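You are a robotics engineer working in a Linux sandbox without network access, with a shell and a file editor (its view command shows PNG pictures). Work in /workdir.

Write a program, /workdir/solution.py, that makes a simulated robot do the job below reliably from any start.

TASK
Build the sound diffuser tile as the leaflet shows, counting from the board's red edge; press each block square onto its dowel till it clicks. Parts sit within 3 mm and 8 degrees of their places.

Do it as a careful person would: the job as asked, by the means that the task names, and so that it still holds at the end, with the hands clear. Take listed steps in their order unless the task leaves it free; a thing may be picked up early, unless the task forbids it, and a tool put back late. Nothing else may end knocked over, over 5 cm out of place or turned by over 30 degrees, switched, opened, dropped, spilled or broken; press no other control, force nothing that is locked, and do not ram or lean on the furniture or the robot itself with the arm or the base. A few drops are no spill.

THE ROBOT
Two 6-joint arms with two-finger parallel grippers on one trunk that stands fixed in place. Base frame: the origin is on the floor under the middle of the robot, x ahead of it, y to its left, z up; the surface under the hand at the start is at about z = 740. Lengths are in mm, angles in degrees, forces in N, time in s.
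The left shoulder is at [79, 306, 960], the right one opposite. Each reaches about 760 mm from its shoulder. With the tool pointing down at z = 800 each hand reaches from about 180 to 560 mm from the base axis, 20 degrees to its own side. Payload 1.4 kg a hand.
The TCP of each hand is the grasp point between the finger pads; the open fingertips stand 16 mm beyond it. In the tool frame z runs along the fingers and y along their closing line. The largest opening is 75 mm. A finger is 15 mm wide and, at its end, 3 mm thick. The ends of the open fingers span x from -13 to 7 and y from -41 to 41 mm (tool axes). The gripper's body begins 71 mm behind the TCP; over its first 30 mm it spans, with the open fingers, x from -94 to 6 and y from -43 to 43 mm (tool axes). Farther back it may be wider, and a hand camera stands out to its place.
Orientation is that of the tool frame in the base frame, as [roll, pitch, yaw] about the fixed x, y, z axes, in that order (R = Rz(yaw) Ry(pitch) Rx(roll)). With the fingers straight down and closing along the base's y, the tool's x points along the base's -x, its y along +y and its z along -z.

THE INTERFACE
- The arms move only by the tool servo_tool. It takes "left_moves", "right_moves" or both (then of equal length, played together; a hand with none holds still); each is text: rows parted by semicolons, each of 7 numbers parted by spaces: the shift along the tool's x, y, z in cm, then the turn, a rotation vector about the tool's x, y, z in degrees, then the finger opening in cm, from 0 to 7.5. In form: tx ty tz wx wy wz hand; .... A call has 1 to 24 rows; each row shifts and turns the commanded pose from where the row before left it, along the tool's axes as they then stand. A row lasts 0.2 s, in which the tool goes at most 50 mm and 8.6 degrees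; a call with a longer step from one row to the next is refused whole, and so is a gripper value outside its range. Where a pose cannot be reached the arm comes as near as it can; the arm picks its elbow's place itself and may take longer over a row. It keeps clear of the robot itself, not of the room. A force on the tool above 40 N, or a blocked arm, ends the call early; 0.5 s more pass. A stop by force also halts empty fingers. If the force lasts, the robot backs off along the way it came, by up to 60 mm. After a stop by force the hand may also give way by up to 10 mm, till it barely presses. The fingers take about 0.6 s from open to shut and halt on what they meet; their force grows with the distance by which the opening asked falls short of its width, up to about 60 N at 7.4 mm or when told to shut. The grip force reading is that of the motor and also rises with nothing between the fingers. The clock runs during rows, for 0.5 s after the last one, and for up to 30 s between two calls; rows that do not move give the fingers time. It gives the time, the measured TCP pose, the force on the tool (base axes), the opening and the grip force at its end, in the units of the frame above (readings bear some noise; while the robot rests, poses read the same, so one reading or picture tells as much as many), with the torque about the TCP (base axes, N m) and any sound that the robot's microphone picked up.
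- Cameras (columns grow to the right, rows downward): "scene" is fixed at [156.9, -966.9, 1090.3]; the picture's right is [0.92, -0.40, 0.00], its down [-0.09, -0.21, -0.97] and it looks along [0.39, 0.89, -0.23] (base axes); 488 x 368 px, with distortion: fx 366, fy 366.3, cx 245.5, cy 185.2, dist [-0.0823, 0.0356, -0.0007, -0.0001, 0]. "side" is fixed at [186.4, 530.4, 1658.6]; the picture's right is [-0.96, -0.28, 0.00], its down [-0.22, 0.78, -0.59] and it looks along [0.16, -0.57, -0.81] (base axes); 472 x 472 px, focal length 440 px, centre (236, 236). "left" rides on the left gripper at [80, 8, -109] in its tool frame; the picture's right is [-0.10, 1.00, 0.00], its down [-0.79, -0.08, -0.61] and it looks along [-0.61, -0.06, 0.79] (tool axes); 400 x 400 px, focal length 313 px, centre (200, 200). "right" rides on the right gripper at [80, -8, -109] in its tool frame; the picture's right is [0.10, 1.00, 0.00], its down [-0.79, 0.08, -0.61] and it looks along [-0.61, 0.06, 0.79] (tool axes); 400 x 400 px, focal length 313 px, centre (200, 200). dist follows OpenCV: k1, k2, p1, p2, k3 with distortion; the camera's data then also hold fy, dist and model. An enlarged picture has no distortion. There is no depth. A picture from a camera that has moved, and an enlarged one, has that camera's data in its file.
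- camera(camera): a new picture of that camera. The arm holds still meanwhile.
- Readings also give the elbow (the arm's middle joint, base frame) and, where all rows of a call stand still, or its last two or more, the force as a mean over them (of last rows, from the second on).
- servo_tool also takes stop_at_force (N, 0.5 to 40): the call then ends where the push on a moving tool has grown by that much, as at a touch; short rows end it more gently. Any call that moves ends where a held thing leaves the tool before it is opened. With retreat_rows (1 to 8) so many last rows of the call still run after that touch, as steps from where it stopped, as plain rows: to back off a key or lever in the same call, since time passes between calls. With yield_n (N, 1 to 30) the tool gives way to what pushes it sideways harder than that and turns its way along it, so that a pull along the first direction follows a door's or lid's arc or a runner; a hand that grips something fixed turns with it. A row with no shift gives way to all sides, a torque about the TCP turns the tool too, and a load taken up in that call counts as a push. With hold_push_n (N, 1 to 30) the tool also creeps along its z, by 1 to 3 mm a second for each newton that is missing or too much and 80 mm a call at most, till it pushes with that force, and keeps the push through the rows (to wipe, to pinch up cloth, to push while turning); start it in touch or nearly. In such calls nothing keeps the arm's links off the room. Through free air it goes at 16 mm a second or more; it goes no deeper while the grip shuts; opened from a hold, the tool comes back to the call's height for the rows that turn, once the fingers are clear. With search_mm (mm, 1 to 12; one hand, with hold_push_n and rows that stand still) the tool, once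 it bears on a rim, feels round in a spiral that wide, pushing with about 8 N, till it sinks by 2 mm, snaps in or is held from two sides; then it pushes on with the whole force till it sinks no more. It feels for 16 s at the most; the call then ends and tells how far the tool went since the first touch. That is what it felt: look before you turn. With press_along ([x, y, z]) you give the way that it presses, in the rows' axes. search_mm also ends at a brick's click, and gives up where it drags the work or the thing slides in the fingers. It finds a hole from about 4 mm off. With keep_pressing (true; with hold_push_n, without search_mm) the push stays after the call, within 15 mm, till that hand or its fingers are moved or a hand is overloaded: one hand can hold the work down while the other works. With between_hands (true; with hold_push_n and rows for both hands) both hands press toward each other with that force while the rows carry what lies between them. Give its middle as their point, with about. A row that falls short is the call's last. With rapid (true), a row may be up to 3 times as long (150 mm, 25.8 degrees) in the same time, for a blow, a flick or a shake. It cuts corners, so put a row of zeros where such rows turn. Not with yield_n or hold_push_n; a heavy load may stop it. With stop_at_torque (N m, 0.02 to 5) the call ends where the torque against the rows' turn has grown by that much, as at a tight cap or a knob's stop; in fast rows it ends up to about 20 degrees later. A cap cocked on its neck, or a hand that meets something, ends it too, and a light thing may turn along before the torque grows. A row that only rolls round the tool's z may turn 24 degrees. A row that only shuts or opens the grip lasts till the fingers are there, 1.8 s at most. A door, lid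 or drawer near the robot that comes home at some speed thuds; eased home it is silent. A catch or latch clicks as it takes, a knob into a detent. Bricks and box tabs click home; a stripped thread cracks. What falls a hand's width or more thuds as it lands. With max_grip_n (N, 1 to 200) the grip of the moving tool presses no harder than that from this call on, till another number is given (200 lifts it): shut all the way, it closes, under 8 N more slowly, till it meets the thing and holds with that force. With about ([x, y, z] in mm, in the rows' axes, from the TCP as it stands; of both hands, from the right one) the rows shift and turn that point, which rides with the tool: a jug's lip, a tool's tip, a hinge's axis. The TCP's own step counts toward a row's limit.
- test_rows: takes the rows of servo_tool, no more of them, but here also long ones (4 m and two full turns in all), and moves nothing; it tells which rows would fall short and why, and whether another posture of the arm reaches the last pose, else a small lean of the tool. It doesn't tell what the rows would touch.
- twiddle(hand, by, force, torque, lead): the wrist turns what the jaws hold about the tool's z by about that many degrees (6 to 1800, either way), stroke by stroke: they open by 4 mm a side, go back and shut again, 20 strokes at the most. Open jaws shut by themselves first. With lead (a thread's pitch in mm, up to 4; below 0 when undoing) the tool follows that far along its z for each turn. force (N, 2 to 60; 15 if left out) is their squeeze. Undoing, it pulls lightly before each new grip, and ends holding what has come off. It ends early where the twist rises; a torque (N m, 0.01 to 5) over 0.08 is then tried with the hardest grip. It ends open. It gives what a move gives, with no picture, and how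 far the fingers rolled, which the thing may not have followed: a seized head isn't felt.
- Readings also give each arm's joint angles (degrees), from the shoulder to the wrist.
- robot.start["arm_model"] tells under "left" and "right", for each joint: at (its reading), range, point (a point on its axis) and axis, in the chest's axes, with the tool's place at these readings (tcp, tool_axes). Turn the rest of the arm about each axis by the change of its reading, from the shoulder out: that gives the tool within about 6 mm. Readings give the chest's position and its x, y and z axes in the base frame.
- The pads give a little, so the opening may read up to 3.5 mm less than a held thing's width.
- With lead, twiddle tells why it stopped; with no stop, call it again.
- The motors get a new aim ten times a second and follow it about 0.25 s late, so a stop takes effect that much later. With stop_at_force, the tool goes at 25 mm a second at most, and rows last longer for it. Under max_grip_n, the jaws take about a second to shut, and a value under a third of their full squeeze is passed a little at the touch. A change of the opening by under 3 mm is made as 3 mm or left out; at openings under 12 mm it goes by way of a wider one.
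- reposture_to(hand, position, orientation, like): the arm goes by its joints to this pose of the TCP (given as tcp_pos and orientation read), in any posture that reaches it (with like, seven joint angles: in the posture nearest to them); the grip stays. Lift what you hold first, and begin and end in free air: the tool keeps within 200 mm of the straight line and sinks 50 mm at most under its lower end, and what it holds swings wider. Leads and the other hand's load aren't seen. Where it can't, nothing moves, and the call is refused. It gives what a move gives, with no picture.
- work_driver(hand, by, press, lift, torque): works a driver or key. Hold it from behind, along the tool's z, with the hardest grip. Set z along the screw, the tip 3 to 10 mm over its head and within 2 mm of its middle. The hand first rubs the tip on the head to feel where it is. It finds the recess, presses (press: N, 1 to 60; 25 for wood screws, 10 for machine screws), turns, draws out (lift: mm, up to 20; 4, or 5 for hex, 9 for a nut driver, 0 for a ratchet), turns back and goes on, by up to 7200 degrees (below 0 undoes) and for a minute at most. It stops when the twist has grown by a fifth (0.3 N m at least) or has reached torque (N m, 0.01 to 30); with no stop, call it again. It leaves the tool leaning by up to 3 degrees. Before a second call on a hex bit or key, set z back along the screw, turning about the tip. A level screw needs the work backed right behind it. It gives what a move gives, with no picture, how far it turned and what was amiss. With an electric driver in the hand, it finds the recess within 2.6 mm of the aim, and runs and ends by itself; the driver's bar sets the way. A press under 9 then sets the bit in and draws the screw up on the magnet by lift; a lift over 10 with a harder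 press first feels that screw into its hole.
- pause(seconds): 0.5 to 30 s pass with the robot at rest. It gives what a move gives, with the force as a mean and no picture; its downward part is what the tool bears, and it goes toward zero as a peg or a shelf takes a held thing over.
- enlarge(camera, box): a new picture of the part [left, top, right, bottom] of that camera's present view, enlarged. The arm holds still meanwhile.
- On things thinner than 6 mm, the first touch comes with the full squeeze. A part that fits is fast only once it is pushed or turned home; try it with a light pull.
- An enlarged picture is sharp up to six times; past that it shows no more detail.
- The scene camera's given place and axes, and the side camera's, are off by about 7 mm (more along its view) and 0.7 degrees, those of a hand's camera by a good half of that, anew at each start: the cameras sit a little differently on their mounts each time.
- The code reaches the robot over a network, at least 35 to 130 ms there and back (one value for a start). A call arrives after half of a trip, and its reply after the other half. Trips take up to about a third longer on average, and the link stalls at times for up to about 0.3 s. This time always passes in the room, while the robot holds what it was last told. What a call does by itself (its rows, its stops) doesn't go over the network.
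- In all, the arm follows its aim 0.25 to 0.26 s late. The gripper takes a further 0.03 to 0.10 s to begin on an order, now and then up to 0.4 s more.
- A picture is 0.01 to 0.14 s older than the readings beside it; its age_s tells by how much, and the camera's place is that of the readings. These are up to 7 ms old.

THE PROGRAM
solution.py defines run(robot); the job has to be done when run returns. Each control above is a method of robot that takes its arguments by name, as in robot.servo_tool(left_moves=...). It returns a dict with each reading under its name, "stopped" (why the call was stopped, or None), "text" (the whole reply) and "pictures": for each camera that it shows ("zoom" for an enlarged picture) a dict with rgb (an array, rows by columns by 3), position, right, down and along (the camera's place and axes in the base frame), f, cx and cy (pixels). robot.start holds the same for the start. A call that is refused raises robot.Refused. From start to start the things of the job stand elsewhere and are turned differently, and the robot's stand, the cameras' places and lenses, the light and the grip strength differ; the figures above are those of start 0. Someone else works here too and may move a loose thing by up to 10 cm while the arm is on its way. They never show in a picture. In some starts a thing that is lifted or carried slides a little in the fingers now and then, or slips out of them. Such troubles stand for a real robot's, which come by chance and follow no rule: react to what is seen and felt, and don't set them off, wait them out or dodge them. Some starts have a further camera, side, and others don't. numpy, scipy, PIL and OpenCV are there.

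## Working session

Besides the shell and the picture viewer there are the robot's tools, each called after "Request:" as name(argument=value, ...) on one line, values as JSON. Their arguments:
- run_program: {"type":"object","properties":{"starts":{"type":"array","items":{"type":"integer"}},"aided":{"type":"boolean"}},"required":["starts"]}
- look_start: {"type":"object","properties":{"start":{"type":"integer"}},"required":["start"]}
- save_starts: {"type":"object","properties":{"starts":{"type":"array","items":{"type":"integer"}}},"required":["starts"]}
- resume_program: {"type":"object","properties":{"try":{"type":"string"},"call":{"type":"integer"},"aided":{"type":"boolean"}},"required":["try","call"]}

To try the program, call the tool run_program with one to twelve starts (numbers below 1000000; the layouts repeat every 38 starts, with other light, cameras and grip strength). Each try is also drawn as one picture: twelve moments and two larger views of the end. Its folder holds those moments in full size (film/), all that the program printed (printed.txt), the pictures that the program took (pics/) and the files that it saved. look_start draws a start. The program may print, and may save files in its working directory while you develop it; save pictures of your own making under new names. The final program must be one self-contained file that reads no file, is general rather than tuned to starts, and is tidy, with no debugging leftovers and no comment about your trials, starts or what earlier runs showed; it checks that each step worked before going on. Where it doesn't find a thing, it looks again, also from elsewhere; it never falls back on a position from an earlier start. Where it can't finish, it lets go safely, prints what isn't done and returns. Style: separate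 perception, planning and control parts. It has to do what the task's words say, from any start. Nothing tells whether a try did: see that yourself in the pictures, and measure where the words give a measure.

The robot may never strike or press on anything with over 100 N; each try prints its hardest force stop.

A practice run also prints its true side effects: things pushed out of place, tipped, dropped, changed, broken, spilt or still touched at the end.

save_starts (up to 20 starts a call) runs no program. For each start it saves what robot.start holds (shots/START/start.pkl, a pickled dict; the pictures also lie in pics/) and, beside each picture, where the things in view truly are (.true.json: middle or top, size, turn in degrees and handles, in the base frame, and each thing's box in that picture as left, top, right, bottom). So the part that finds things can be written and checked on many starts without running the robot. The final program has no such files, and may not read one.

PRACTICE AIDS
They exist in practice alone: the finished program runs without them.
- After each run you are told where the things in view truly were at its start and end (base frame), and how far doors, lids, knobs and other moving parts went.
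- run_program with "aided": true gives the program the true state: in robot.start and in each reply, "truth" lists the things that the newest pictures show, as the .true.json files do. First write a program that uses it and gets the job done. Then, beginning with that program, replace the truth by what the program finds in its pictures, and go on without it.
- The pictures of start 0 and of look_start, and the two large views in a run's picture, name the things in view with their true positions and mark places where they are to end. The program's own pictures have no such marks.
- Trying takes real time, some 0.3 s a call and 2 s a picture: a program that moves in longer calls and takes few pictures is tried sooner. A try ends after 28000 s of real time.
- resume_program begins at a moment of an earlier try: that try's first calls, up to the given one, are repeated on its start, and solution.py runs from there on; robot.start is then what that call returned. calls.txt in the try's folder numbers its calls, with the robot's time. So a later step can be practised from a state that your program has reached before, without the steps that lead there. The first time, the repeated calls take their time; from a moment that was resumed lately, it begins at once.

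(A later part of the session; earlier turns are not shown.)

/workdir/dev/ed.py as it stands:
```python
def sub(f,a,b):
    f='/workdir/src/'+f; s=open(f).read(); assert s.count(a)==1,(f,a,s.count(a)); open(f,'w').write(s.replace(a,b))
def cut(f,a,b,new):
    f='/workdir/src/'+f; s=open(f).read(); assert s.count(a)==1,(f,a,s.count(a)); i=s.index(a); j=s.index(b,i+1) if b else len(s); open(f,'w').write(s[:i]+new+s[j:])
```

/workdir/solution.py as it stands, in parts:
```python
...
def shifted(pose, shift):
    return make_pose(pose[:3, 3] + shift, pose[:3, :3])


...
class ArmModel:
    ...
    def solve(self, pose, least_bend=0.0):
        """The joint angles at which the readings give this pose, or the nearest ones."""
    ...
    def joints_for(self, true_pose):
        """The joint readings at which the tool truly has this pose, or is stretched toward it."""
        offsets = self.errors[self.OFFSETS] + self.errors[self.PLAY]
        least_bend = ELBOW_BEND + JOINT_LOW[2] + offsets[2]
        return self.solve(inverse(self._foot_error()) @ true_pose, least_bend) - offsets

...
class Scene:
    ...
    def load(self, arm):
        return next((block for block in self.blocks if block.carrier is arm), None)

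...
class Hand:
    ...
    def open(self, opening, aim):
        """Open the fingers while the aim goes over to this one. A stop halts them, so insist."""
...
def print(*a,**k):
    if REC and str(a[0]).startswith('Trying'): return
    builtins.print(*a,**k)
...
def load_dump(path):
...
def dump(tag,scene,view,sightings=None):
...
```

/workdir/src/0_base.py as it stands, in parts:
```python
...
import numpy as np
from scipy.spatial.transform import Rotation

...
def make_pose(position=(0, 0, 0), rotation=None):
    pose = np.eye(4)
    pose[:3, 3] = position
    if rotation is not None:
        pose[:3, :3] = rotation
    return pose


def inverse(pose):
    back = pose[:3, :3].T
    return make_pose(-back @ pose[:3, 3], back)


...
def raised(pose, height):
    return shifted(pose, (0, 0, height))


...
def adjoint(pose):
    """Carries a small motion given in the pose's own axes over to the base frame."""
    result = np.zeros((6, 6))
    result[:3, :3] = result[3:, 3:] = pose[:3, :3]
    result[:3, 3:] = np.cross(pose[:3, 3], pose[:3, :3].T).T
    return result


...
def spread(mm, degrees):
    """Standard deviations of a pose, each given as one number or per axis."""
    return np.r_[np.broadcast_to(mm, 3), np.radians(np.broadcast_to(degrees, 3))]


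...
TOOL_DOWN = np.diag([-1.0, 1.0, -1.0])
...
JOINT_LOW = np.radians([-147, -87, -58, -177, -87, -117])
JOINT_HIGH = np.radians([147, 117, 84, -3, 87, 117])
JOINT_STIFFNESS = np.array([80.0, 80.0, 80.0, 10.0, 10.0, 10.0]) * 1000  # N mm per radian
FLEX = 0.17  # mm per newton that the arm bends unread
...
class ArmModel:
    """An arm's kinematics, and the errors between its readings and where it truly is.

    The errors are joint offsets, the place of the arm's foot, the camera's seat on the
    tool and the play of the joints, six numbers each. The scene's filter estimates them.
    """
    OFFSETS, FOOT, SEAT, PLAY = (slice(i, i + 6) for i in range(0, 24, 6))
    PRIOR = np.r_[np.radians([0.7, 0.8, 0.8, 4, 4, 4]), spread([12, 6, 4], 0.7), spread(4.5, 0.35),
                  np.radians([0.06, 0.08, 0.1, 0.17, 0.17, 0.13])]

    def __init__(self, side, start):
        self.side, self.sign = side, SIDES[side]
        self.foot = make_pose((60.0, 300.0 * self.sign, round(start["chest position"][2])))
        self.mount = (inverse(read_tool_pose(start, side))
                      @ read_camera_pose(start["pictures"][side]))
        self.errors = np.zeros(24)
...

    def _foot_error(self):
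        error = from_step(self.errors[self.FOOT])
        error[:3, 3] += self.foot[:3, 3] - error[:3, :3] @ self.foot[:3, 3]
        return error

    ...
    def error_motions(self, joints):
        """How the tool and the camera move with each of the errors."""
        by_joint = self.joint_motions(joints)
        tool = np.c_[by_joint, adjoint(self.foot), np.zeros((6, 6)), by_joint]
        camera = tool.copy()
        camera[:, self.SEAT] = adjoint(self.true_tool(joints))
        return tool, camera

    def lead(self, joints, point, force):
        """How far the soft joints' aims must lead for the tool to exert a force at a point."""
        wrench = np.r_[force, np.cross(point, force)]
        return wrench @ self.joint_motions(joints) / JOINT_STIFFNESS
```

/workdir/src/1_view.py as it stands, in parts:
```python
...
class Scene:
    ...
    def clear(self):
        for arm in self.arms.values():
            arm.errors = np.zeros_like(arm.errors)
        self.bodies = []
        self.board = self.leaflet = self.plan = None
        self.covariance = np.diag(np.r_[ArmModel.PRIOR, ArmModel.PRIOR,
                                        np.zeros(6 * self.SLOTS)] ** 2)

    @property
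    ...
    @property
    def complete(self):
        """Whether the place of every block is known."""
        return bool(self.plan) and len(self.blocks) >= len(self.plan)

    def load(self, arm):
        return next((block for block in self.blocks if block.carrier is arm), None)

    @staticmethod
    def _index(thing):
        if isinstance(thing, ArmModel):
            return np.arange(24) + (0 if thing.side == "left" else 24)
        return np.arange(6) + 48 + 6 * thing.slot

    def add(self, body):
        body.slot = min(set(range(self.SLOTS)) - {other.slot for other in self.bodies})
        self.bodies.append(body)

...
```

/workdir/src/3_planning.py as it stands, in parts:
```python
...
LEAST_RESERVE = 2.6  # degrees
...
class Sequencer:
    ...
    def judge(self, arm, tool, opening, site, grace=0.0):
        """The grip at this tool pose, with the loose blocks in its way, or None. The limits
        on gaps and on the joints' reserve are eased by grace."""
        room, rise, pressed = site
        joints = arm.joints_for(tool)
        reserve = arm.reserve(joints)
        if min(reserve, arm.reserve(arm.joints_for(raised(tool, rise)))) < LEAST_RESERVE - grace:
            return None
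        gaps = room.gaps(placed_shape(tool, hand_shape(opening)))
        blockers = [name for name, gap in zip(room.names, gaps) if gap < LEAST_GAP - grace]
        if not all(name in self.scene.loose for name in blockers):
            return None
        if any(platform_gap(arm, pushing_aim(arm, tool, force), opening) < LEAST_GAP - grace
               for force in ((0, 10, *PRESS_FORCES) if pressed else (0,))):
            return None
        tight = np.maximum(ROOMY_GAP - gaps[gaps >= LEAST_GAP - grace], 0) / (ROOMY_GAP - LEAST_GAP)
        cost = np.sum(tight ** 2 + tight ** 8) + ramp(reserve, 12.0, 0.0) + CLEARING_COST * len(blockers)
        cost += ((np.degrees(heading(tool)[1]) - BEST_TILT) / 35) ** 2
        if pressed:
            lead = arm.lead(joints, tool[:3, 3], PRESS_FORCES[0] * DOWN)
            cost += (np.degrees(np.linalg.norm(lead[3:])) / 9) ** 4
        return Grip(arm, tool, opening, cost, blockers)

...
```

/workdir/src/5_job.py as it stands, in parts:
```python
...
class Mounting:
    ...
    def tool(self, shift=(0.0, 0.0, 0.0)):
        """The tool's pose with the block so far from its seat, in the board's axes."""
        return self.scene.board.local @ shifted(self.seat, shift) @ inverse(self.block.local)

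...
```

```bash
cd /workdir; sed -n 300,580p src/5_job.py; cat src/9_dev.py
```

```text
        log("   sight", transform(self.hand.tool, self.foot) - transform(self.tool(), self.foot), "tile %d %.2f" % (tile.marks, tile.edges))  # DEV
        if sightings.get(self.block, UNSEEN).bad or displacement(self.block, held, self.block.local) > 8:
            raise Setback(f"the {self.block} has slid in the fingers")
        if tile.marks >= 30 and tile.edges < 0.5:
            raise Setback("the board isn't where it was")

    def aim(self, gate, height):
        return shifted(raised(self.tool(gate), height), self.trim)

    def hover(self, gate):
        self.hand.slide(self.aim(gate, self.HOVER), 10.0, 0.7)
        reckoned = self.offset
        self.sight()
        if np.linalg.norm(self.offset - reckoned) > 2:
            self.hand.slide(self.aim(gate, self.HOVER), 10.0, 0.7)
        self.trim = self.hand.settle(raised(self.tool(gate), self.HOVER), self.foot, 1.4, self.trim)

    def pass_edges(self, gate):
        self.hover(gate)
        self.hand.slide(self.aim(gate, -8.0), 2.5, 0.7)
        log("   gate", gate, transform(self.hand.tool, self.foot) - transform(self.tool(gate), self.foot))  # DEV
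        return self.height < gate[2] - 3

    def thread(self, aside):
        """Let the hole feel its way onto the dowel under a light, growing push."""
        gate = np.r_[aside, DOWEL_HEIGHT - 1]
        self.hover(gate)
        self.hand.slide(self.aim(gate, 0.0), 2.0, 0.6)
        for forces in (np.linspace(1, 4, 13), np.linspace(4, 10, 13)):
            self.hand.push(self.aim(gate, 0.0), forces, 0.8)
            log("   thread", forces[-1], transform(self.hand.tool, self.foot) - transform(self.tool(), self.foot))  # DEV
            if self.clicked or self.height < DOWEL_HEIGHT / 2:
                return True
        return False

    def press(self, force):
        self.hand.push(self.tool(), force * np.minimum(np.linspace(0.4, 2.0, 9), 1), 0.5)
        log("   pressed", force, self.clicked, self.hand.reply[self.hand.side + "_contact_force"], np.degrees(to_step(self.hand.tool @ inverse(self.tool()))[3:]))  # DEV

    def let_go(self):
        rest = raised(self.hand.tool, -self.height)
        self.hand.ease(rest, 2.5)
        self.hand.open(OPENING, self.hand.arm.joints_for(rest))

    def regrip(self, cant):
        """Grip the block, which has righted itself on its dowel, canted by so many degrees."""
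        scene, hand, (yaw, tilt) = self.scene, self.hand, heading(self.tool())
        level = transform(self.tool(), GRIP_POINT)[2]
        scene.assign(self.block, scene.board, raised(self.seat, self.CLICK_TRAVEL))
        scene.doubt_slide(self.block, 0.3, 1.5)
        try:
            self.surveyor.take_in(hand.picture())
            middle = np.r_[self.block.pose()[:2, 3], level]
            hand.settle(grip_pose(middle, yaw, np.degrees(tilt), cant), GRIP_POINT, 1.5)
        finally:
            hand.shut()
            scene.assign(self.block, hand.arm, inverse(hand.tool) @ self.block.pose())


class Builder:
    """Carries the blocks to the board in the leaflet's order."""
    MOST_SETBACKS, MOST_STEPS = 40, 160

    def __init__(self, rig):
        self.rig, self.scene, self.planner = rig, rig.scene, rig.planner
        self.surveyor = Surveyor(rig)
        self.sequencer = self.transfer = self.last_take = None
        self.failures = 0  # of the present transfer

    def open_cells(self):
        filled = {block.cell for block in self.scene.blocks}
        return [cell for cell in self.scene.plan or CELLS if cell not in filled]

    def build(self):
        setbacks, upset = 0, True
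        for _ in range(self.MOST_STEPS):
            try:
                if upset:
                    self.recover()
                    upset = False
                if not self.open_cells():
                    self.check_tile()
                    return
                self.take_step()
            except Setback as setback:
                print(f"Trying again: {setback}.")
                log("SETBACK", clock(), REC.n, setback)  # DEV
                setbacks, upset = setbacks + 1, True
                setbacks += 2  # DEV
                if setbacks > self.MOST_SETBACKS:
                    break
        raise Unfinished("too many steps went wrong")

    def take_step(self):
        """Survey the table, deliver the block that is held, or else pick up the next one."""
        held = [block for block in self.scene.blocks if block not in self.scene.resting]
        if self.sequencer is None:
            self.surveyor.survey()
            self.sequencer = Sequencer(self.scene, self.planner)
        elif held:
            self.deliver(held[0])
        else:
            self.transfer = None
            if not self.scene.complete:
                self.surveyor.find_missing()
            self.transfer, self.failures = self.choose_transfer(), 0
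            self.pick(self.transfer.block, self.transfer.take)

    def choose_transfer(self):
        cells = self.open_cells()
        kind = min((self.scene.plan[cell] for cell in cells), key=BLOCK_HEIGHTS.get)
        transfer = self.sequencer.next_transfer(
            kind, [cell for cell in cells if self.scene.plan[cell] == kind])
        if transfer is None:
            dump("stuck", self.scene, self.rig.hands[self.scene.arms["left"]].picture())  # DEV
            for block in self.scene.loose:
                self.surveyor.confirm(block)
            raise Unfinished(f"no {kind} block can be brought to the board")
        log("TRANSFER", clock(), REC.n, transfer.block, transfer.block.local[:2, 3], transfer.take.arm.side, np.degrees(heading(transfer.take.tool)), transfer.cell or transfer.target[:2, 3], np.degrees(heading(transfer.put.tool)))  # DEV
        return transfer

    def inspect(self, grip, target, distance):
        """Look at the target with the tool headed much as for the grip."""
        yaw, tilt = np.degrees(heading(grip.tool))
        return self.surveyor.study(grip.arm, target, distance,
                                   yaw - np.degrees(bearing(grip.arm, target)), np.clip(tilt, 0, 30))

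    def pick(self, block, grip):
        arm, hand = grip.arm, self.rig.hands[grip.arm]
        hold = inverse(block.local) @ grip.tool
        sightings = self.inspect(grip, block.local[:3, 3], 240)
        for other in self.scene.loose:
            sighting = sightings.get(other, UNSEEN)
            if sighting.bad or (other is block and not sighting.good):
                self.surveyor.confirm(other)
        self.rig.go_above(arm, self.free_grip(block, hold, grip), grip.opening)
        hover = raised(block.local @ hold, 42.0)
        hand.slide(hover, 25.0, 0.5)
        hand.settle(hover, GRIP_POINT, 6.0)
        if self.surveyor.take_in(hand.picture()).get(block, UNSEEN).doubtful:
            raise Setback(f"the {block} isn't under the fingers")
        tool = self.free_grip(block, hold, grip)
        hand.slide(tool, 12.0, 0.7)
        hand.settle(tool, GRIP_POINT, 2.0)
        hand.shut()
        if not hand.holding:
            raise Setback(f"the fingers missed the {block}")
        self.last_take = grip._replace(tool=tool)
        self.scene.assign(block, arm, squared_in_fingers(inverse(hand.tool) @ block.local))
        self.scene.doubt(block, spread(1.0, 1.5))
        self.rig.rise(arm)

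    def free_grip(self, block, hold, grip):
        """The tool's pose for this hold of the block as last seen, provided there is room."""
        tool = block.local @ hold
        gaps = self.planner.room((block, "unknown")).gaps(placed_shape(tool, hand_shape(grip.opening)))
        if gaps.min() < LEAST_GAP - 2 or not grip.arm.reaches(tool):
            raise Setback(f"the {block} needs another grip")
        return tool

    def deliver(self, block):
        planned = self.transfer if self.failures < 4 else self.sequencer.delivery(block, None)
        if planned is None or self.failures > 8:
            raise Unfinished(f"the held {block} can't be put down")
        self.check_destination(planned)
        self.transfer = self.sequencer.delivery(block, planned)
        if self.transfer is None:
            raise Unfinished(f"there is no place for the held {block}")
        if self.transfer.cell:
            self.mount(self.transfer)
        else:
            self.set_down(self.transfer)

    def check_destination(self, transfer):
        """Look at the held block and at where it is to go."""
        block, board = transfer.block, self.scene.board
        for distance in (250, 320, 380):
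            target = board.seat(transfer.cell, block.kind) if transfer.cell else transfer.target
            self.scene.doubt(block, spread(1.0, 1.5))
            sightings = self.inspect(transfer.put, np.r_[target[:2, 3], TABLE_Z + 20], distance)
            tile = tile_sighting(board, sightings)
            log("   destination tile %d %.2f" % (tile.marks, tile.edges))  # DEV
            if transfer.cell and tile.edges < 0.6:
                self.scene.doubt_slide(board, 60.0, 15.0)
                self.surveyor.locate_board(block.carrier)
            elif sightings.get(block, UNSEEN).good:
                return
        if transfer.cell:
            raise Setback(f"the held {block} and its place aren't seen clearly")

    def mount(self, transfer):
        block, arm = transfer.block, transfer.put.arm
        self.rig.go_above(arm, transfer.put.tool)
        mounting = Mounting(self.surveyor, transfer)
        mounting.carry_out()
        log("   HOME")  # DEV
        self.scene.assign(block, self.scene.board, mounting.seat)
        self.scene.doubt_slide(block, 0.3, 1.0)
        self.scene.doubt_slide(self.scene.board, 1.5, 0.5)
        block.cell = transfer.cell
        self.sequencer.setbacks.clear()
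        self.rig.rise(arm)

    def set_down(self, transfer):
        block, (arm, tool) = transfer.block, transfer.put[:2]
        hand = self.rig.hands[arm]
        self.rig.go_above(arm, tool)
        hand.slide(raised(tool, 6.0), 10.0, 0.5)
        hand.settle(raised(tool, 6.0), GRIP_POINT, 3.0)
        hand.slide(raised(tool, -2.0), 3.0, 0.5)
        hand.open(min(FULL_OPENING, hand.width + 17), hand.aim)
        self.scene.assign(block, None, resting_pose(hand.tool @ block.local, block.size))
        self.scene.doubt_slide(block, 1.5, 3.0)
        block.detours += 1
        self.rig.rise(arm)

    def check_tile(self):
        """Look at the finished tile: every block has to show at its seat."""
        middle = self.scene.board.local[:3, 3] + (0, 0, 50)
        unseen = set(self.scene.blocks)
        for turn, arm in itertools.product((0, 40), self.rig.hands):
            sightings = self.surveyor.study(arm, middle, 330, turn * arm.sign, -10.0)
            log("final", arm.side, "%.2f" % tile_sighting(self.scene.board, sightings).edges, [(b.cell, s) for b, s in sightings.items() if s.bad and isinstance(b, Block)])  # DEV
            unseen = {block for block in unseen if sightings.get(block, UNSEEN).bad}
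            if not unseen and tile_sighting(self.scene.board, sightings).edges > 0.6:
                return
        raise Unfinished("every block clicked, but the pictures of the tile don't match the leaflet")

    def recover(self):
        """Bring both hands into free air, and the scene into line with what they hold."""
        self.failures += 1
        if self.transfer:
            arm, tool = self.transfer.put[:2]
            self.sequencer.setbacks.update((self.transfer.block, self.transfer.cell,
                                            (arm, round(np.degrees(heading(tool)[1])))))
        for arm, hand in self.rig.hands.items():
            block = self.scene.load(arm)
            if block and not hand.holding:
                self.surveyor.forget(block, hand.tool[:3, 3])
            if hand.width < OPENING - 4 and not self.scene.load(arm):
                hand.open(OPENING, hand.joints)
            self.rig.rise(arm)

    def withdraw(self):
        """Put down what is still held and take both hands out of the way."""
        for _ in range(3):
            try:
                self.recover()
                for block in filter(None, map(self.scene.load, self.rig.hands)):
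                    self.let_down(block)
                for arm in self.rig.hands:
                    self.rig.park(arm)
                return
            except Setback as setback:
                print(f"While withdrawing: {setback}.")

    def let_down(self, block):
        """Set the held block on a free spot, or else back where it was taken from."""
        self.set_down(self.sequencer.delivery(block, None)
                      or Transfer(block, None, self.last_take, None, None))


def run(robot):
    robot = Recorder(robot)  # DEV
    builder = Builder(Rig(robot, Scene(robot.start)))
    try:
        builder.build()
        print("The tile is built: every block clicked onto its dowel.")
    except Unfinished as reason:
        cells = ", ".join(f"row {row + 1} column {column + 1}" for row, column in builder.open_cells())
        print(f"Not finished: {reason}. Without a block, counting from the red edge: {cells or 'none'}.")
    finally:
        builder.withdraw()


import pickle, time
np.set_printoptions(precision=1, suppress=True, linewidth=200)
cv2.setNumThreads(1)
REC=None
import builtins
def log(*a):
    if REC: builtins.print(*a,file=REC.file,flush=True)
    else: builtins.print(*a,flush=True)
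def print(*a,**k):
    if REC and str(a[0]).startswith('Trying'): return
    builtins.print(*a,**k)
def clock(): return REC.clock if REC else 0
class Recorder:
    def __init__(s,robot):
        global REC; REC=s
        s.robot=robot; s.start=robot.start; s.Refused=robot.Refused; s.file=open('log.txt','w'); s.clock=0; s.n=0; s.k=0; s.pics={}; s.last=None
        os.makedirs('dump',exist_ok=True)
    known=None; tcp=[]; held=[]
    def monitor(s,r):
        if 'left_tcp_pos' in r: s.held=s.tcp; s.tcp=[np.array(r[k+'_tcp_pos']) for k in SIDES if 20<r[k+'_grip_width']<50]
        T=r.get('truth') or []
        if s.known is None: s.known=list(s.start.get('truth') or [])
        for t in T:
            c=np.array(t['centre'])
            if any(k['name']==t['name'] and np.linalg.norm(c-k['centre'])<3.5 and abs(k['tilt']-t['tilt'])<4 for k in s.known): continue
            s.known.append(t)
            if not any(np.linalg.norm(c-p)<60 for p in s.tcp+s.held) or 'board' in t['name']: log('MOVED',s.n,s.clock,t['name'],t['centre'],t['yaw'],t['tilt'])
    def __getattr__(s,name):
        def call(**kw):
            s.n+=1
            try: r=getattr(s.robot,name)(**kw)
            except s.Refused as e: log('!! refused',s.n,name,e); raise
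            s.clock=r.get('clock',s.clock)
            s.reply=r; s.monitor(r)
            if name=='camera': s.last=r
            else:
                extra=[l for l in r['text'].split('\n') if l and l!='heard: snap' and not l.startswith(('left_','right_','left joints','right joints','chest','clock','stops so far','head pan'))]
                if extra or r['stopped']: log('!!',s.n,s.clock,r['stopped'],extra)
            return r
        return call
def truth_of(b,view):
    P=b.pose(view.tool); T=[t for t in view.truth or [] if t['name'].startswith(b.kind if isinstance(b,Block) else 'dowel')]
    return min(T,key=lambda t:np.linalg.norm(t['centre']-P[:3,3])) if T else None
def state(scene):
    nm=lambda c: None if c is None else 'board' if c is scene.board else c.side
    return dict(cov=scene.covariance.copy(),plan=scene.plan,dowels=scene.board and scene.board.dowels,arms={k:(a.errors.copy(),a.neutral,a.mount) for k,a in scene.arms.items()},
        bodies=[(getattr(b,'kind',type(b).__name__),b.local,nm(b.carrier),b.slot,getattr(b,'cell',None)) for b in scene.bodies])
def load_dump(path):
    d=pickle.load(open(path,'rb')); S=d['state']; sc=Scene(pickle.load(open('/workdir/shots/0/start.pkl','rb')))
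    sc.covariance=S['cov']; sc.plan=S['plan']
    for k,a in sc.arms.items(): a.errors,a.neutral,a.mount=S['arms'][k]
    for kind,local,c,slot,cell in S['bodies']:
        if kind=='Board': b=sc.board=Board(local); b.dowels=S['dowels']
        elif kind=='Leaflet': b=sc.leaflet=Leaflet(local)
        else: b=Block(kind,local); b.cell=cell
        b.slot=slot; b.carrier=sc.board if c=='board' else sc.arms.get(c); sc.bodies.append(b)
    v=View(sc.arms[d['side']],d['picture'],d['opening']); v.truth=d['truth']; v.tool,v.camera=d['poses']
    return sc,v
def dump(tag,scene,view,sightings=None):
    if not REC: return
    L=scene.load(view.arm)
    if L and tag=='before': REC.grip=L.local
    if L and tag=='after':
        d=to_step(inverse(REC.grip)@L.local)
        if np.linalg.norm(d[:3])>2.5 or np.linalg.norm(d[3:])>.04: log('SLID',REC.k,REC.n,d[:3],np.degrees(d[3:]))
    if tag!='after':
        REC.k+=1
        pickle.dump(dict(state=state(scene),picture=view.picture,side=view.arm.side,opening=view.opening,truth=view.truth,poses=(view.tool,view.camera)),open('dump/%03d_%s.pkl'%(REC.k,tag),'wb'))
    for b,s in (sightings or {}).items():
        if s.doubtful:
            t=truth_of(b,view) if not isinstance(b,Leaflet) else None
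            log('   see',REC.k,'call',REC.n,'BAD' if s.bad else 'ok' if s.good else 'weak',getattr(b,'kind',type(b).__name__),'held' if isinstance(b.carrier,ArmModel) else getattr(b,'cell',''),b.pose(view.tool)[:3,3],s.area,'%.2f'%s.colour,s.marks,'%.2f'%s.edges,t and (t['centre'],t['tilt']))

def overlay(scene, view, scale=1):
    im=cv2.resize(view.rgb[...,::-1].astype(np.uint8),None,fx=scale,fy=scale,interpolation=cv2.INTER_CUBIC)
    b=scene.present(view)
    m=EdgeMatch(view,b,b,view.opening>70) if b else None
    if m and len(m.point):
        m.search(2*m.slack)
        for p,ok in zip(m.pixel,(m.weight>0)&(abs(m.misses())<m.slack)):
            cv2.circle(im,tuple(np.rint(((p+.5)*scale-.5)*16).astype(int).tolist()),16,(0,255,0) if ok else (255,0,255),-1,cv2.LINE_AA,4)
    return im
PAL=np.array([(120,200,230),(0,120,255),(200,0,150),(50,50,50),(0,0,220),(0,160,0),(255,255,255)],np.float32)
def classes(view): return (view.colours@PAL*(0.5+0.5*view.free[...,None])).astype(np.uint8)
def sheet(ims,cols,name='/workdir/view/a.png'):
    ims=list(ims)
    while len(ims)%cols: ims.append(ims[0]*0)
    cv2.imwrite(name,np.vstack([np.hstack(ims[i:i+cols]) for i in range(0,len(ims),cols)]))
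```

```bash
cd /workdir; cat dev/t2.py; cat dev/k.py; cat dev/ed.py; cat dev/build.py; ls runs | tr '\n' ' ' | tail -c 2500; df -h /workdir | tail -1
```

```text
import sys; sys.path.insert(0,'/workdir'); sys.path.insert(0,'/workdir/dev')
from solution import *
from summ import things
def scene_of(s):
    st=pickle.load(open(f'shots/{s}/start.pkl','rb')); sc=Scene(st)
    for t in things(s):
        c=np.array(t['centre']); R=rot_z(np.radians(t['yaw']))
        if 'board' in t['name']: c[2]=750; sc.board=Board(make_pose(c,R)); sc.add(sc.board)
        else:
            k=t['name'].split()[0]; c[2]=740+BLOCK_HEIGHTS[k]/2; sc.add(Block(k,make_pose(c,R)))
    ax=rot_z(-np.pi/2)@rot_x(np.pi/2-LEAFLET_LEAN)
    sc.leaflet=Leaflet(make_pose(np.r_[sc.board.local[:2,3]+(135,0),740]+ax[:,1]*148,ax)); sc.add(sc.leaflet)
    # keep the leaflet off the far blocks
    for b in sc.blocks:
        d=b.local[:2,3]-sc.board.local[:2,3]
        if d[0]>120 and abs(b.local[1,3]-sc.leaflet.local[1,3])<262: sc.leaflet.local[1,3]=b.local[1,3]-np.sign(d[1])*262
    N=dict(P='purple',B='beige',G='grey',O='orange')
    sc.plan={c:N[k] for c,k in zip(CELLS,'PBGOBGOPO-PBGOBG') if k!='-'}
    return sc
if __name__=='__main__':
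  for s in map(int,sys.argv[1:]):
    sc=scene_of(s); pl=Planner(sc); sq=Sequencer(sc,pl); out=[]; t0=time.time(); tm=0
    for n in range(40):
        todo=[c for c in sc.plan if not any(b.cell==c for b in sc.blocks)]
        if not todo: break
        kind=min((sc.plan[c] for c in todo),key=BLOCK_HEIGHTS.get)
        t1=time.time(); t=sq.next_transfer(kind,[c for c in todo if sc.plan[c]==kind]); tm=max(tm,time.time()-t1)
        if t is None: out.append('FAIL '+kind+str([b.local[:2,3] for b in sc.loose if b.kind==kind])); break
        out.append(('' if t.cell else '*')+t.block.kind[0]+t.take.arm.side[0].upper()+'%.0f'%np.degrees(heading(t.take.tool)[1]))
        if t.cell: sc.assign(t.block,sc.board,inverse(sc.board.local)@t.target); t.block.cell=t.cell
        else: t.block.local=t.target; t.block.detours+=1
    print(s,' '.join(out),'t%.0f/%.1f'%(time.time()-t0,tm),flush=True)
import sys,glob; sys.path.insert(0,'/workdir')
import solution as S
from solution import *
A={'left':[],'right':[]}; seen=set()
for run in sorted(glob.glob('runs/02[89]*')+glob.glob('runs/030*'),reverse=True):
    fs=sorted(glob.glob(run+'/dump/*before*')); s=int(run.split('start')[1])
    if not fs or s%38 in seen: continue
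    seen.add(s%38)
    sc,v=load_dump(fs[min(14,len(fs)-1)])
    T=[t for f in fs[10:16] for t in pickle.load(open(f,'rb'))['truth'] if 'board' in t['name']][-1]
    G=make_pose((*T['centre'][:2],750),sc.board.local[:3,:3])@inverse(sc.board.local)
    st=pickle.load(open(f'shots/{s%38}/start.pkl','rb')); out=[]
    for k,a in sc.arms.items():
        R=read_tool_pose(st,k); A[k].append((a,G,R)); out+= [k[0],np.degrees(a.errors[3:6]),a.errors[6:9]+G[:3,3],'start',(G@a.true_tool(a.solve(R))-R)[:3,3]]
    print(s,G[:2,3],*out)
pickle.dump(A,open('/tmp/A.pkl','wb'))
for k,L in A.items():
    res=[]
    for x,y,z in itertools.product((200,300,400,500),(-100,0,100,200,300,400,500),(800,900,1000)):
        R=make_pose((x,y*SIDES[k],z),TOOL_DOWN)
        if L[0][0].reserve(L[0][0].solve(R))<0: continue
        E=np.array([(G@a.true_tool(a.solve(R))-R)[:3,3] for a,G,_ in L]); res.append((np.sqrt((E**2).sum(1).mean()),R[:3,3],E.mean(0),E.std(0)))
    for r in sorted(res,key=lambda r:r[0])[:4]: print(k,'%.1f'%r[0],*r[1:])
def sub(f,a,b):
    f='/workdir/src/'+f; s=open(f).read(); assert s.count(a)==1,(f,a,s.count(a)); open(f,'w').write(s.replace(a,b))
def cut(f,a,b,new):
    f='/workdir/src/'+f; s=open(f).read(); assert s.count(a)==1,(f,a,s.count(a)); i=s.index(a); j=s.index(b,i+1) if b else len(s); open(f,'w').write(s[:i]+new+s[j:])
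import glob,sys,re
src=''.join(open(f).read() for f in sorted(glob.glob('/workdir/src/[0-8]*.py')))
if 'final' in sys.argv:
    src=''.join(l for l in src.splitlines(True) if not l.rstrip().endswith('# DEV'))
else:
    src='import os\nos.environ["OPENBLAS_NUM_THREADS"]="1"\n'+src+open('/workdir/src/9_dev.py').read()
    for a in sys.argv[1:]: src+='\n\n'+open(a).read()
open('/workdir/solution.py','w').write(src.rstrip()+'\n')
002_start1 004_start0 005_start0 006_start0 006_start1 006_start11 006_start23 006_start4 006_start6 007_start0 008_start0 009_start0 009_start19 009_start9 010_start2 010_start4 010_start6 010_start9 011_start0 011_start1 011_start11 011_start2 011_start23 011_start25 011_start4 011_start9 012_start4 012_start9 013_start0 013_start9 014_start0 014_start9 015_start1 015_start11 015_start3 015_start5 016_start1 016_start10 016_start12 016_start13 016_start14 016_start3 016_start7 016_start8 017_start8 018_start3 019_start3 020_start3 021_start38 021_start39 021_start41 021_start46 021_start48 021_start51 021_start53 021_start61 022_start39 022_start53 022_start61 023_start39 024_start39 025_start39 026_start39 027_start39 028_start76 028_start77 028_start79 028_start84 028_start86 028_start89 028_start91 028_start99 029_start16 029_start17 029_start18 029_start20 029_start21 029_start22 029_start24 029_start26 029_start27 029_start28 029_start29 029_start30 030_start16 030_start17 030_start27 030_start31 030_start32 030_start33 030_start34 030_start35 030_start36 030_start37 030_start40 030_start42 031_start17 /dev/vda        252G   11G   71G  13% /
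```

```bash
cd /workdir; python3 dev/build.py; cat > dev/l.py <<'E'
# per layout: arm errors (regauged to the true frame); extremes of the physical posture
import sys,glob; sys.path.insert(0,'/workdir')
from solution import *
out={}; ext=[]
for run in sorted(glob.glob('runs/01[1-9]*')+glob.glob('runs/02*')+glob.glob('runs/030*'),reverse=True):
    fs=sorted(glob.glob(run+'/dump/*before*')); s=int(run.split('start')[1])
    if len(fs)<17 or s%38 in out: continue
    try:
        sc,v=load_dump(fs[14])
        T=[t for f in fs[10:16] for t in pickle.load(open(f,'rb'))['truth'] if 'board' in t['name']][-1]
    except Exception as e: print(run,e); continue
    G=np.r_[np.array(T['centre'][:2])-sc.board.local[:2,3],0]
    for a in sc.arms.values(): a.errors[6:9]+=G; a.errors[18:]=0
    out[s%38]={k:a.errors.copy() for k,a in sc.arms.items()}
    J=[];R=[]
    for f in fs:
        d=pickle.load(open(f,'rb')); a=sc.arms[d['side']]; P=shifted(d['poses'][0],G)
        J.append(np.degrees(a.solve(P))); R.append(np.degrees(a.joints_for(P)))
    J=np.array(J);R=np.array(R)
    print(run[5:],G[:2],'off',*[np.degrees(e[3:6]) for e in out[s%38].values()],'elbow %.0f/%.0f pitch %.0f..%.0f/%.0f..%.0f yaw %.0f/%.0f'%(J[:,2].min(),R[:,2].min(),J[:,3].min(),J[:,3].max(),R[:,3].min(),R[:,3].max(),abs(J[:,5]).max(),abs(R[:,5]).max()))
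pickle.dump(out,open('dev/errors.pkl','wb')); print(sorted(set(range(38))-set(out)))
E
python3 dev/l.py
```

```text
030_start42 [-0.4  5.5] off [-3.2 -1.   1.1] [ 1.8 -0.  -1.1] elbow -60/-58 pitch -88..-2/-85..-6 yaw 113/111
030_start40 [-1.5  2.8] off [ 0.2 -0.9 -3.3] [-3.   0.2  2.1] elbow -59/-53 pitch -70..-6/-68..-6 yaw 90/93
030_start37 [3.  5.4] off [ 0.4 -1.8  2.5] [ 1.3 -0.9  1.9] elbow -66/-57 pitch -72..-7/-74..-13 yaw 76/75
030_start36 [-1.2 -2.6] off [ 1.   0.4 -3.1] [-2.9 -0.1 -3.8] elbow -65/-56 pitch -75..-8/-71..-12 yaw 108/104
030_start35 [-1.6 -0.8] off [-0.3  0.6 -0.6] [-1.6  0.2  0.9] elbow -48/-49 pitch -74..-20/-74..-21 yaw 113/113
030_start34 [-10.2   0.8] off [-2.3  0.9  0.4] [-2.8  0.3  1.4] elbow -49/-55 pitch -65..-13/-63..-10 yaw 111/111
030_start33 [5.1 5.1] off [ 1.1 -0.5  2.3] [ 0.3 -2.1  2.4] elbow -62/-53 pitch -73..2/-75..-4 yaw 112/114
030_start32 [-0.1  3.4] off [-3.8  0.7  0.4] [ 2.3  0.3 -1.3] elbow -74/-55 pitch -92..-0/-96..-8 yaw 109/108
030_start31 [-7.3  1.1] off [-1.3  0.7  2. ] [-3.2 -1.3  1.5] elbow -55/-58 pitch -79..-11/-73..-8 yaw 111/109
030_start27 [-7.8 -0.4] off [-1.2  1.4  0.2] [-3.3 -1.1 -0.4] elbow -54/-53 pitch -69..-9/-69..-5 yaw 111/111
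030_start17 [24.7  3.9] off [ 1.4  0.3 -2.9] [10.7  2.5  1.8] elbow -76/-56 pitch -59..3/-69..-14 yaw 115/111
030_start16 [1.6 4. ] off [-1.7 -1.2  1.4] [ 1.1 -1.3  1.1] elbow -62/-53 pitch -62..-1/-61..-7 yaw 101/100
029_start30 [-5.9 -4.5] off [-3.6  2.4  0.3] [-0.9  2.  -2.8] elbow -50/-57 pitch -66..-11/-65..-3 yaw 114/113
029_start29 [-2.2 -0.1] off [-0.4 -0.5  0.3] [-1.9  1.7  0.5] elbow -57/-56 pitch -75..-6/-76..-5 yaw 103/103
029_start28 [ 6.2 -2.5] off [-1.   1.7 -2.4] [2.9 0.9 1. ] elbow -76/-57 pitch -78..6/-78..-9 yaw 111/113
029_start26 [ 0.8 -1.9] off [ 0.3  0.7 -0.1] [-2.  -0.6 -0.8] elbow -54/-53 pitch -78..-8/-79..-9 yaw 111/111
029_start24 [-7.9 -1.2] off [-0.2 -1.6 -1.8] [-5.4  0.5  0.2] elbow -56/-55 pitch -80..-7/-74..-5 yaw 108/106
029_start22 [-9.1  9. ] off [-3.5 -1.8  2.1] [-2.5 -0.4  4.1] elbow -55/-56 pitch -78..-11/-73..-9 yaw 117/115
029_start21 [ 4.4 -2.5] off [ 1.4  1.6 -3.2] [-1.2  0.9 -0.5] elbow -63/-55 pitch -68..-10/-68..-7 yaw 98/98
029_start20 [-0.6  0.8] off [ 1.7 -0.9  0.3] [-2.   1.5  1.7] elbow -60/-56 pitch -75..-7/-79..-5 yaw 110/110
029_start18 [ 5.6 -0.2] off [ 1.1 -0.8  0.2] [0.1 1.2 1.3] elbow -76/-58 pitch -66..-1/-66..-3 yaw 109/110
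028_start99 [ 0.2 -0.8] off [ 1.5 -1.2 -3.2] [-2.2  0.9  3.9] elbow -62/-54 pitch -91..-4/-90..-4 yaw 108/112
028_start91 [5.6 0.3] off [ 2.2 -0.7  1. ] [-1.2  1.3  2.4] elbow -76/-54 pitch -64..-9/-66..-9 yaw 102/100
028_start89 [ 1.5 -2.6] off [ 0.8  1.7 -0.7] [-1.6  1.6 -0.6] elbow -61/-56 pitch -72..-7/-73..-6 yaw 106/107
028_start86 [-5.7  7.7] off [-2.3 -1.7  4.3] [0.6 0.1 0.8] elbow -65/-58 pitch -77..-1/-78..-3 yaw 89/89
028_start84 [9.8 2. ] off [ 1.9 -1.2 -1.2] [ 3.8  0.5 -1.4] elbow -76/-53 pitch -83..7/-86..-9 yaw 105/104
028_start79 [15.5  2.6] off [ 1.6 -0.9  0.5] [ 3.7 -1.9 -1. ] elbow -76/-56 pitch -69..-3/-74..-8 yaw 106/104
028_start77 [4.2 2.6] off [ 2.8 -2.   1.3] [-1.9 -1.5  1.5] elbow -53/-49 pitch -86..-5/-91..-3 yaw 110/109
028_start76 [ 4.5 -1.5] off [-0.7  2.1 -2.4] [2.3 0.7 2.5] elbow -65/-55 pitch -75..0/-84..-8 yaw 111/112
016_start7 [-5.3  6.1] off [-1.  -1.5 -1.8] [-1.1 -1.8  0.6] elbow -56/-52 pitch -82..-10/-82..-8 yaw 106/109
016_start14 [7.  5.4] off [ 3.1 -1.5  0.2] [ 1.3 -1.7 -1.6] elbow -76/-58 pitch -66..-6/-68..-8 yaw 104/102
016_start12 [ 0.9 -1.3] off [-3.   1.8 -3.9] [ 0.5 -1.7 -2.8] elbow -67/-58 pitch -67..-2/-69..-7 yaw 103/100
015_start5 [3.9 2.2] off [ 1.3 -1.2 -0.6] [ 0.  -0.1 -1.5] elbow -58/-48 pitch -68..-8/-69..-9 yaw 114/112
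015_start11 [4.4 5.6] off [ 1.8 -3.3  1.3] [1.  0.6 0.2] elbow -76/-58 pitch -74..-6/-75..-10 yaw 101/102
012_start9 [-0.2  0.9] off [ 0.1 -1.8  1.5] [ 1.   0.6 -4.9] elbow -49/-49 pitch -112..-18/-112..-19 yaw 96/96
011_start25 [-169.2   33.9] off [ 1.8 -2.5 -2.1] [-0.   2.9 -4. ] elbow 11/-48 pitch -66..-32/-60..-9 yaw 108/107
[6, 19]
```

```bash
cd /workdir; cp -r src /tmp/src_ctx_start; cat > /tmp/e.py <<'E'
import sys; sys.path.insert(0,'/workdir/dev')
from ed import *
sub('0_base.py','''JOINT_STIFFNESS =''','''LEAST_TRUE_ELBOW = np.radians(-66)  # for the tool's true pose, which may lie beyond the one read
JOINT_STIFFNESS =''')
sub('0_base.py','spread([12, 6, 4], 0.7)','spread(60.0, 0.7)')
cut('0_base.py','''    @staticmethod
    def reserve(joints):''','    def _foot_error','''    def reserve(self, true_pose):
        """How far the joints are from their ends at this pose, in degrees; the elbow's count half."""
        joints = self.joints_for(true_pose)
        elbow = min(joints[2] - JOINT_LOW[2], self.solve(true_pose)[2] - LEAST_TRUE_ELBOW)
        return np.degrees(min(elbow / 2, np.min(joints - JOINT_LOW), np.min(JOINT_HIGH - joints)))

    def reaches(self, true_pose, reserve=0.1):
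        return self.reserve(true_pose) >= reserve

    def prior_covariance(self):
        """Whatever the errors are, they all but cancel at the tool's point in the home posture."""
        home = make_pose((330, 270 * self.sign, 950), TOOL_DOWN)
        rows = (adjoint(inverse(home)) @ self.error_motions(self.solve(home))[0])[:3]
        rows[:, self.PLAY] = 0
        return np.linalg.inv(np.diag(self.PRIOR ** -2) + rows.T @ rows / 3.5 ** 2)

''')
sub('1_view.py','''        self.covariance = np.diag(np.r_[ArmModel.PRIOR, ArmModel.PRIOR,
                                        np.zeros(6 * self.SLOTS)] ** 2)
''','''        self.covariance = block_diag(*(arm.prior_covariance() for arm in self.arms.values()),
                                     np.zeros((6 * self.SLOTS, 6 * self.SLOTS)))
''')
sub('0_base.py','from scipy.spatial','from scipy.linalg import block_diag\nfrom scipy.spatial')
sub('3_planning.py','''        joints = arm.joints_for(tool)
        reserve = arm.reserve(joints)
        if min(reserve, arm.reserve(arm.joints_for(raised(tool, rise)))) < LEAST_RESERVE - grace:
''','''        reserve = arm.reserve(tool)
        if reserve < LEAST_RESERVE - grace or not arm.reaches(raised(tool, rise), LEAST_RESERVE - grace):
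''')
sub('3_planning.py','lead = arm.lead(joints, tool[:3, 3]','lead = arm.lead(arm.joints_for(tool), tool[:3, 3]')
E
python3 /tmp/e.py; python3 dev/build.py; grep -n "PRIOR\|\.reserve(" src/*.py dev/*.py | head -20; sed -n 1,175p src/2_find.py
```

```text
src/0_base.py:184:    PRIOR = np.r_[np.radians([0.7, 0.8, 0.8, 4, 4, 4]), spread(60.0, 0.7), spread(4.5, 0.35),
src/0_base.py:230:        return self.reserve(true_pose) >= reserve
src/0_base.py:237:        return np.linalg.inv(np.diag(self.PRIOR ** -2) + rows.T @ rows / 3.5 ** 2)
src/1_view.py:492:        self.covariance[index, index] += (1 - kept ** 2) * ArmModel.PRIOR[ArmModel.PLAY] ** 2
src/3_planning.py:236:        reserve = arm.reserve(tool)
dev/k.py:21:        if L[0][0].reserve(L[0][0].solve(R))<0: continue
dev/t6.py:9:        sc0.covariance[24:48,24:48]=np.diag(ArmModel.PRIOR**2); print(match_board(sc0,v0),np.degrees(v0.arm.errors[:6]),L)
WORK_ORIGIN, WORK_SPAN = np.array([120.0, -620.0]), np.array([800.0, 1240.0])
NEAREST_X = 172.0  # of a block in front of the robot's platform
FARTHEST = 745.0  # from an arm's foot, of a block that it might reach


def flatten_level(view, image, height, scale):
    """The image as it lies on a level plane over the work area: rows along y, columns along x."""
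    shape = (int(WORK_SPAN[1] / scale), int(WORK_SPAN[0] / scale))
    return view.flatten(image, np.r_[WORK_ORIGIN, height], (scale, 0, 0), (0, scale, 0), shape)


def turned_grid(radius, scale, yaw):
    """The coordinates of a square template's pixels in axes turned by yaw."""
    ticks = scale * np.arange(-int(radius / scale), int(radius / scale) + 1)
    x, y = np.meshgrid(ticks, ticks)
    return x * np.cos(yaw) + y * np.sin(yaw), y * np.cos(yaw) - x * np.sin(yaw)


def correlate(image, template):
    return cv2.filter2D(image, -1, template.astype(np.float32), borderType=cv2.BORDER_CONSTANT)


def best_spot(score, scale):
    _, value, _, spot = cv2.minMaxLoc(score)
    return value, scale * np.array(spot, float)


def cover(view, gain, corners):
    """For each set of corners, the sum of a half-size layer over their outline in the view."""
    outlines = np.int32(8 * np.clip(view.project(corners), -1000, 1000))
    return np.array([np.vdot(gain, cv2.fillConvexPoly(0 * gain, cv2.convexHull(outline), 1, shift=4))
                     for outline in outlines])


def best_cover(poses, deviations, probes):
    """The pose near these at which a body's outlines cover the most gain, found by a narrowing
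    random search. Each probe is a view, a layer of gains for it and corners on the body."""
    random, count = np.random.default_rng(0), 250
    probes = [(view, np.float32(gain * view.free)[::2, ::2].copy(), points) for view, gain, points in probes]
    for narrowing in 0.85 ** np.arange(18):
        steps = narrowing * deviations * random.normal(size=(count, 6))
        poses = np.r_[poses, random.choice(poses, count) @ np.array([from_step(step) for step in steps])]
        scores = sum(cover(view, gain, points @ poses[:, :3, :3].swapaxes(1, 2) + poses[:, None, :3, 3])
                     for view, gain, points in probes)
        poses = poses[np.argsort(-scores)[:12]]
    return poses[0]


def find_board(view):
    """The pose at which the board seems to be, by its wooden square and red edge, or None."""
    scale, half, colours = 4.0, BOARD_SIZE[0] / 2, np.moveaxis(view.colours, 2, 0)
    wood, red = colours[BEIGE] + colours[RED], colours[RED]
    tile = wood + 0.7 * (colours[ORANGE] + colours[PURPLE]) + 0.3 * colours[GREY] - colours[PALE]
    layers = (0.7 * tile, -0.3 * wood, 0.4 * red)
    flat = [flatten_level(view, layer * view.free, TABLE_Z + BOARD_SIZE[2], scale) for layer in layers]
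    best = (0.4, None)
    for yaw in np.radians(np.arange(0, 360, 4)):
        x, y = turned_grid(160, scale, yaw)
        edge = np.maximum(abs(x), abs(y))
        parts = (edge < half, (edge >= half) & (edge < half + 12), (edge < half) & (y > half - RED_WIDTH))
        value, spot = best_spot(sum(correlate(image, part / part.sum())
                                    for image, part in zip(flat, parts)), scale)
        if value > best[0]:
            middle = np.r_[WORK_ORIGIN + spot, TABLE_Z + BOARD_SIZE[2] / 2]
            best = (value, make_pose(middle, rot_z(yaw)))
    if best[1] is None:
        return None
    strip = box_corners((2 * half, RED_WIDTH, 0)) + (0, half - RED_WIDTH / 2, BOARD_SIZE[2] / 2)
    whole = 1.3 * (wood + colours[DOWEL]) - 0.7 * colours[PALE] - 0.3
    return best_cover([best[1]], spread([10, 10, 20], [6, 6, 4]),
                      [(view, whole, box_corners(BOARD_SIZE)), (view, 3 * red - 1, strip)])


def match_board(scene, view):
    """Fit a view of the board, which may show far from where it is expected; returns whether
    it then matches. If it doesn't, the scene stays as it was."""
    before = scene.snapshot()
    best = (0.62, before)
    for search in (False, True):
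        scene.restore(before)
        view.place()
        seen = find_board(view) if search else None
        if seen is not None:
            scene.align(view, scene.board, seen)
        sighting = tile_sighting(scene.board, scene.fit(view, fingers=view.opening > 70))
        log("board", view.arm.side, search, "%d %.2f %d %.2f" % sighting)  # DEV
        if sighting.marks > 100 and sighting.quality > best[0]:
            best = (sighting.quality, scene.snapshot())
        if best[0] > 0.8:
            break
    scene.restore(best[1])
    view.place()
    return best[1] is not before


def find_leaflet(views, board):
    """The pose of the leaflet behind the board, from the outline of its plan, or None."""
    scale, half, shape = 2.5, BOARD_SIZE[0] / 2, (64, 360)
    x, y = (values / PLAN_SCALE for values in turned_grid(66, scale, 0.0))
    edge = np.maximum(abs(x), abs(y))
    strip = (edge < half) & (y > half - RED_WIDTH)
    templates = (strip, (edge < half) & (edge > 2 * PITCH) & ~strip,
                 (edge > half + 4) & (edge < half + 18) & (y < half))
    layers = [np.dstack([view.colours[..., [RED, BEIGE, PALE]], np.ones(view.free.shape)])
              * view.free[..., None] for view in views]
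    best = (0.55, None)
    for gap, yaw in itertools.product(np.arange(90, 240, 6), np.radians([-10, 0, 10])):
        axes = rot_z(yaw - np.pi / 2) @ rot_x(np.pi / 2 - LEAFLET_LEAN)
        origin = np.r_[board.local[:2, 3] + (gap, 0), TABLE_Z] - axes[:, 0] * scale * shape[1] / 2
        total = sum(view.flatten(layer, origin, scale * axes[:, 0], scale * axes[:, 1], shape)
                    for view, layer in zip(views, layers))
        score = sum(correlate(total[..., i] / np.maximum(total[..., 3], 2), part / part.sum())
                    for i, part in enumerate(templates)) / 3
        value, spot = best_spot(score, scale)
        if value > best[0]:
            middle = origin + axes @ np.r_[spot - PLAN_MIDDLE, -LEAFLET_SIZE[2] / 2]
            best = (value, make_pose(middle, axes))
    return best[1]


def in_sight(scene, view, points, body):
    """Which of a body's points lie in the picture and aren't hidden by other things."""
    pixels = view.project(points)
    depth = cast(view, [other for other in scene.present(view) if other is not body], pixels).depth
    return view.shows(pixels) & (depth > view.to_camera(points)[:, 2])


def colours_at(scene, views, points, body):
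    """The mean colour shares at points of a body, over the views that show them, or None."""
    seen = np.concatenate([view.at(view.colours, view.project(points))[in_sight(scene, view, points, body)]
                           for view in views])
    return seen.mean(axis=0) if len(seen) >= len(points) else None


def find_dowels(scene, views):
    """The cells of the board that have a dowel, or None if that isn't plain for some cell."""
    dowels = []
    for cell in CELLS:
        points = transform(scene.board.local, [cell_point(cell, z) for z in (4, 6, 8)])
        shares = colours_at(scene, views, points, scene.board)
        if shares is None or 0.12 < shares[DOWEL] + shares[ORANGE] < 0.45:
            return None
        if shares[DOWEL] + shares[ORANGE] > 0.12:
            dowels.append(cell)
    return dowels


def read_plan(scene, views, least):
    """The kind of block that the leaflet shows on each dowel, or None if for some dowel no colour
    has that least share."""
    patch = np.array(list(itertools.product((-10, 0, 10), (-10, 0, 10), (0,))))
    plan = {}
    for cell in scene.board.dowels:
        points = scene.leaflet.plan_points(cell_point(cell) + patch)
        shares = colours_at(scene, views, points, scene.leaflet)
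        if shares is None:
            return None
        votes = shares[[BEIGE, ORANGE, PURPLE, GREY]] + (0, 0, 0, shares[PALE])
        if votes.max() < 0.9: log("plan cell", cell, votes * 10)  # DEV
        if votes.max() < least:
            return None
        plan[cell] = COLOURS[int(np.argmax(votes))]
    return plan


def leftovers(scene, view, colour):
    """Two layers of the view: what no known thing explains, and what of that has this colour."""
    bodies = scene.present(view)
    labels = cv2.resize(np.float32(render(view, bodies).body), tuple(map(int, view.size)),
                        interpolation=cv2.INTER_NEAREST).astype(int)
    explained = np.zeros(labels.shape)
    for index, body in enumerate(bodies):
        if body is not scene.board or body.colour == colour:
            own = view.colours[..., list(body.own_colours)].sum(axis=2) if body.own_colours else 1
            explained += (labels == index) * ramp(own, 0.1, 0.5)
```

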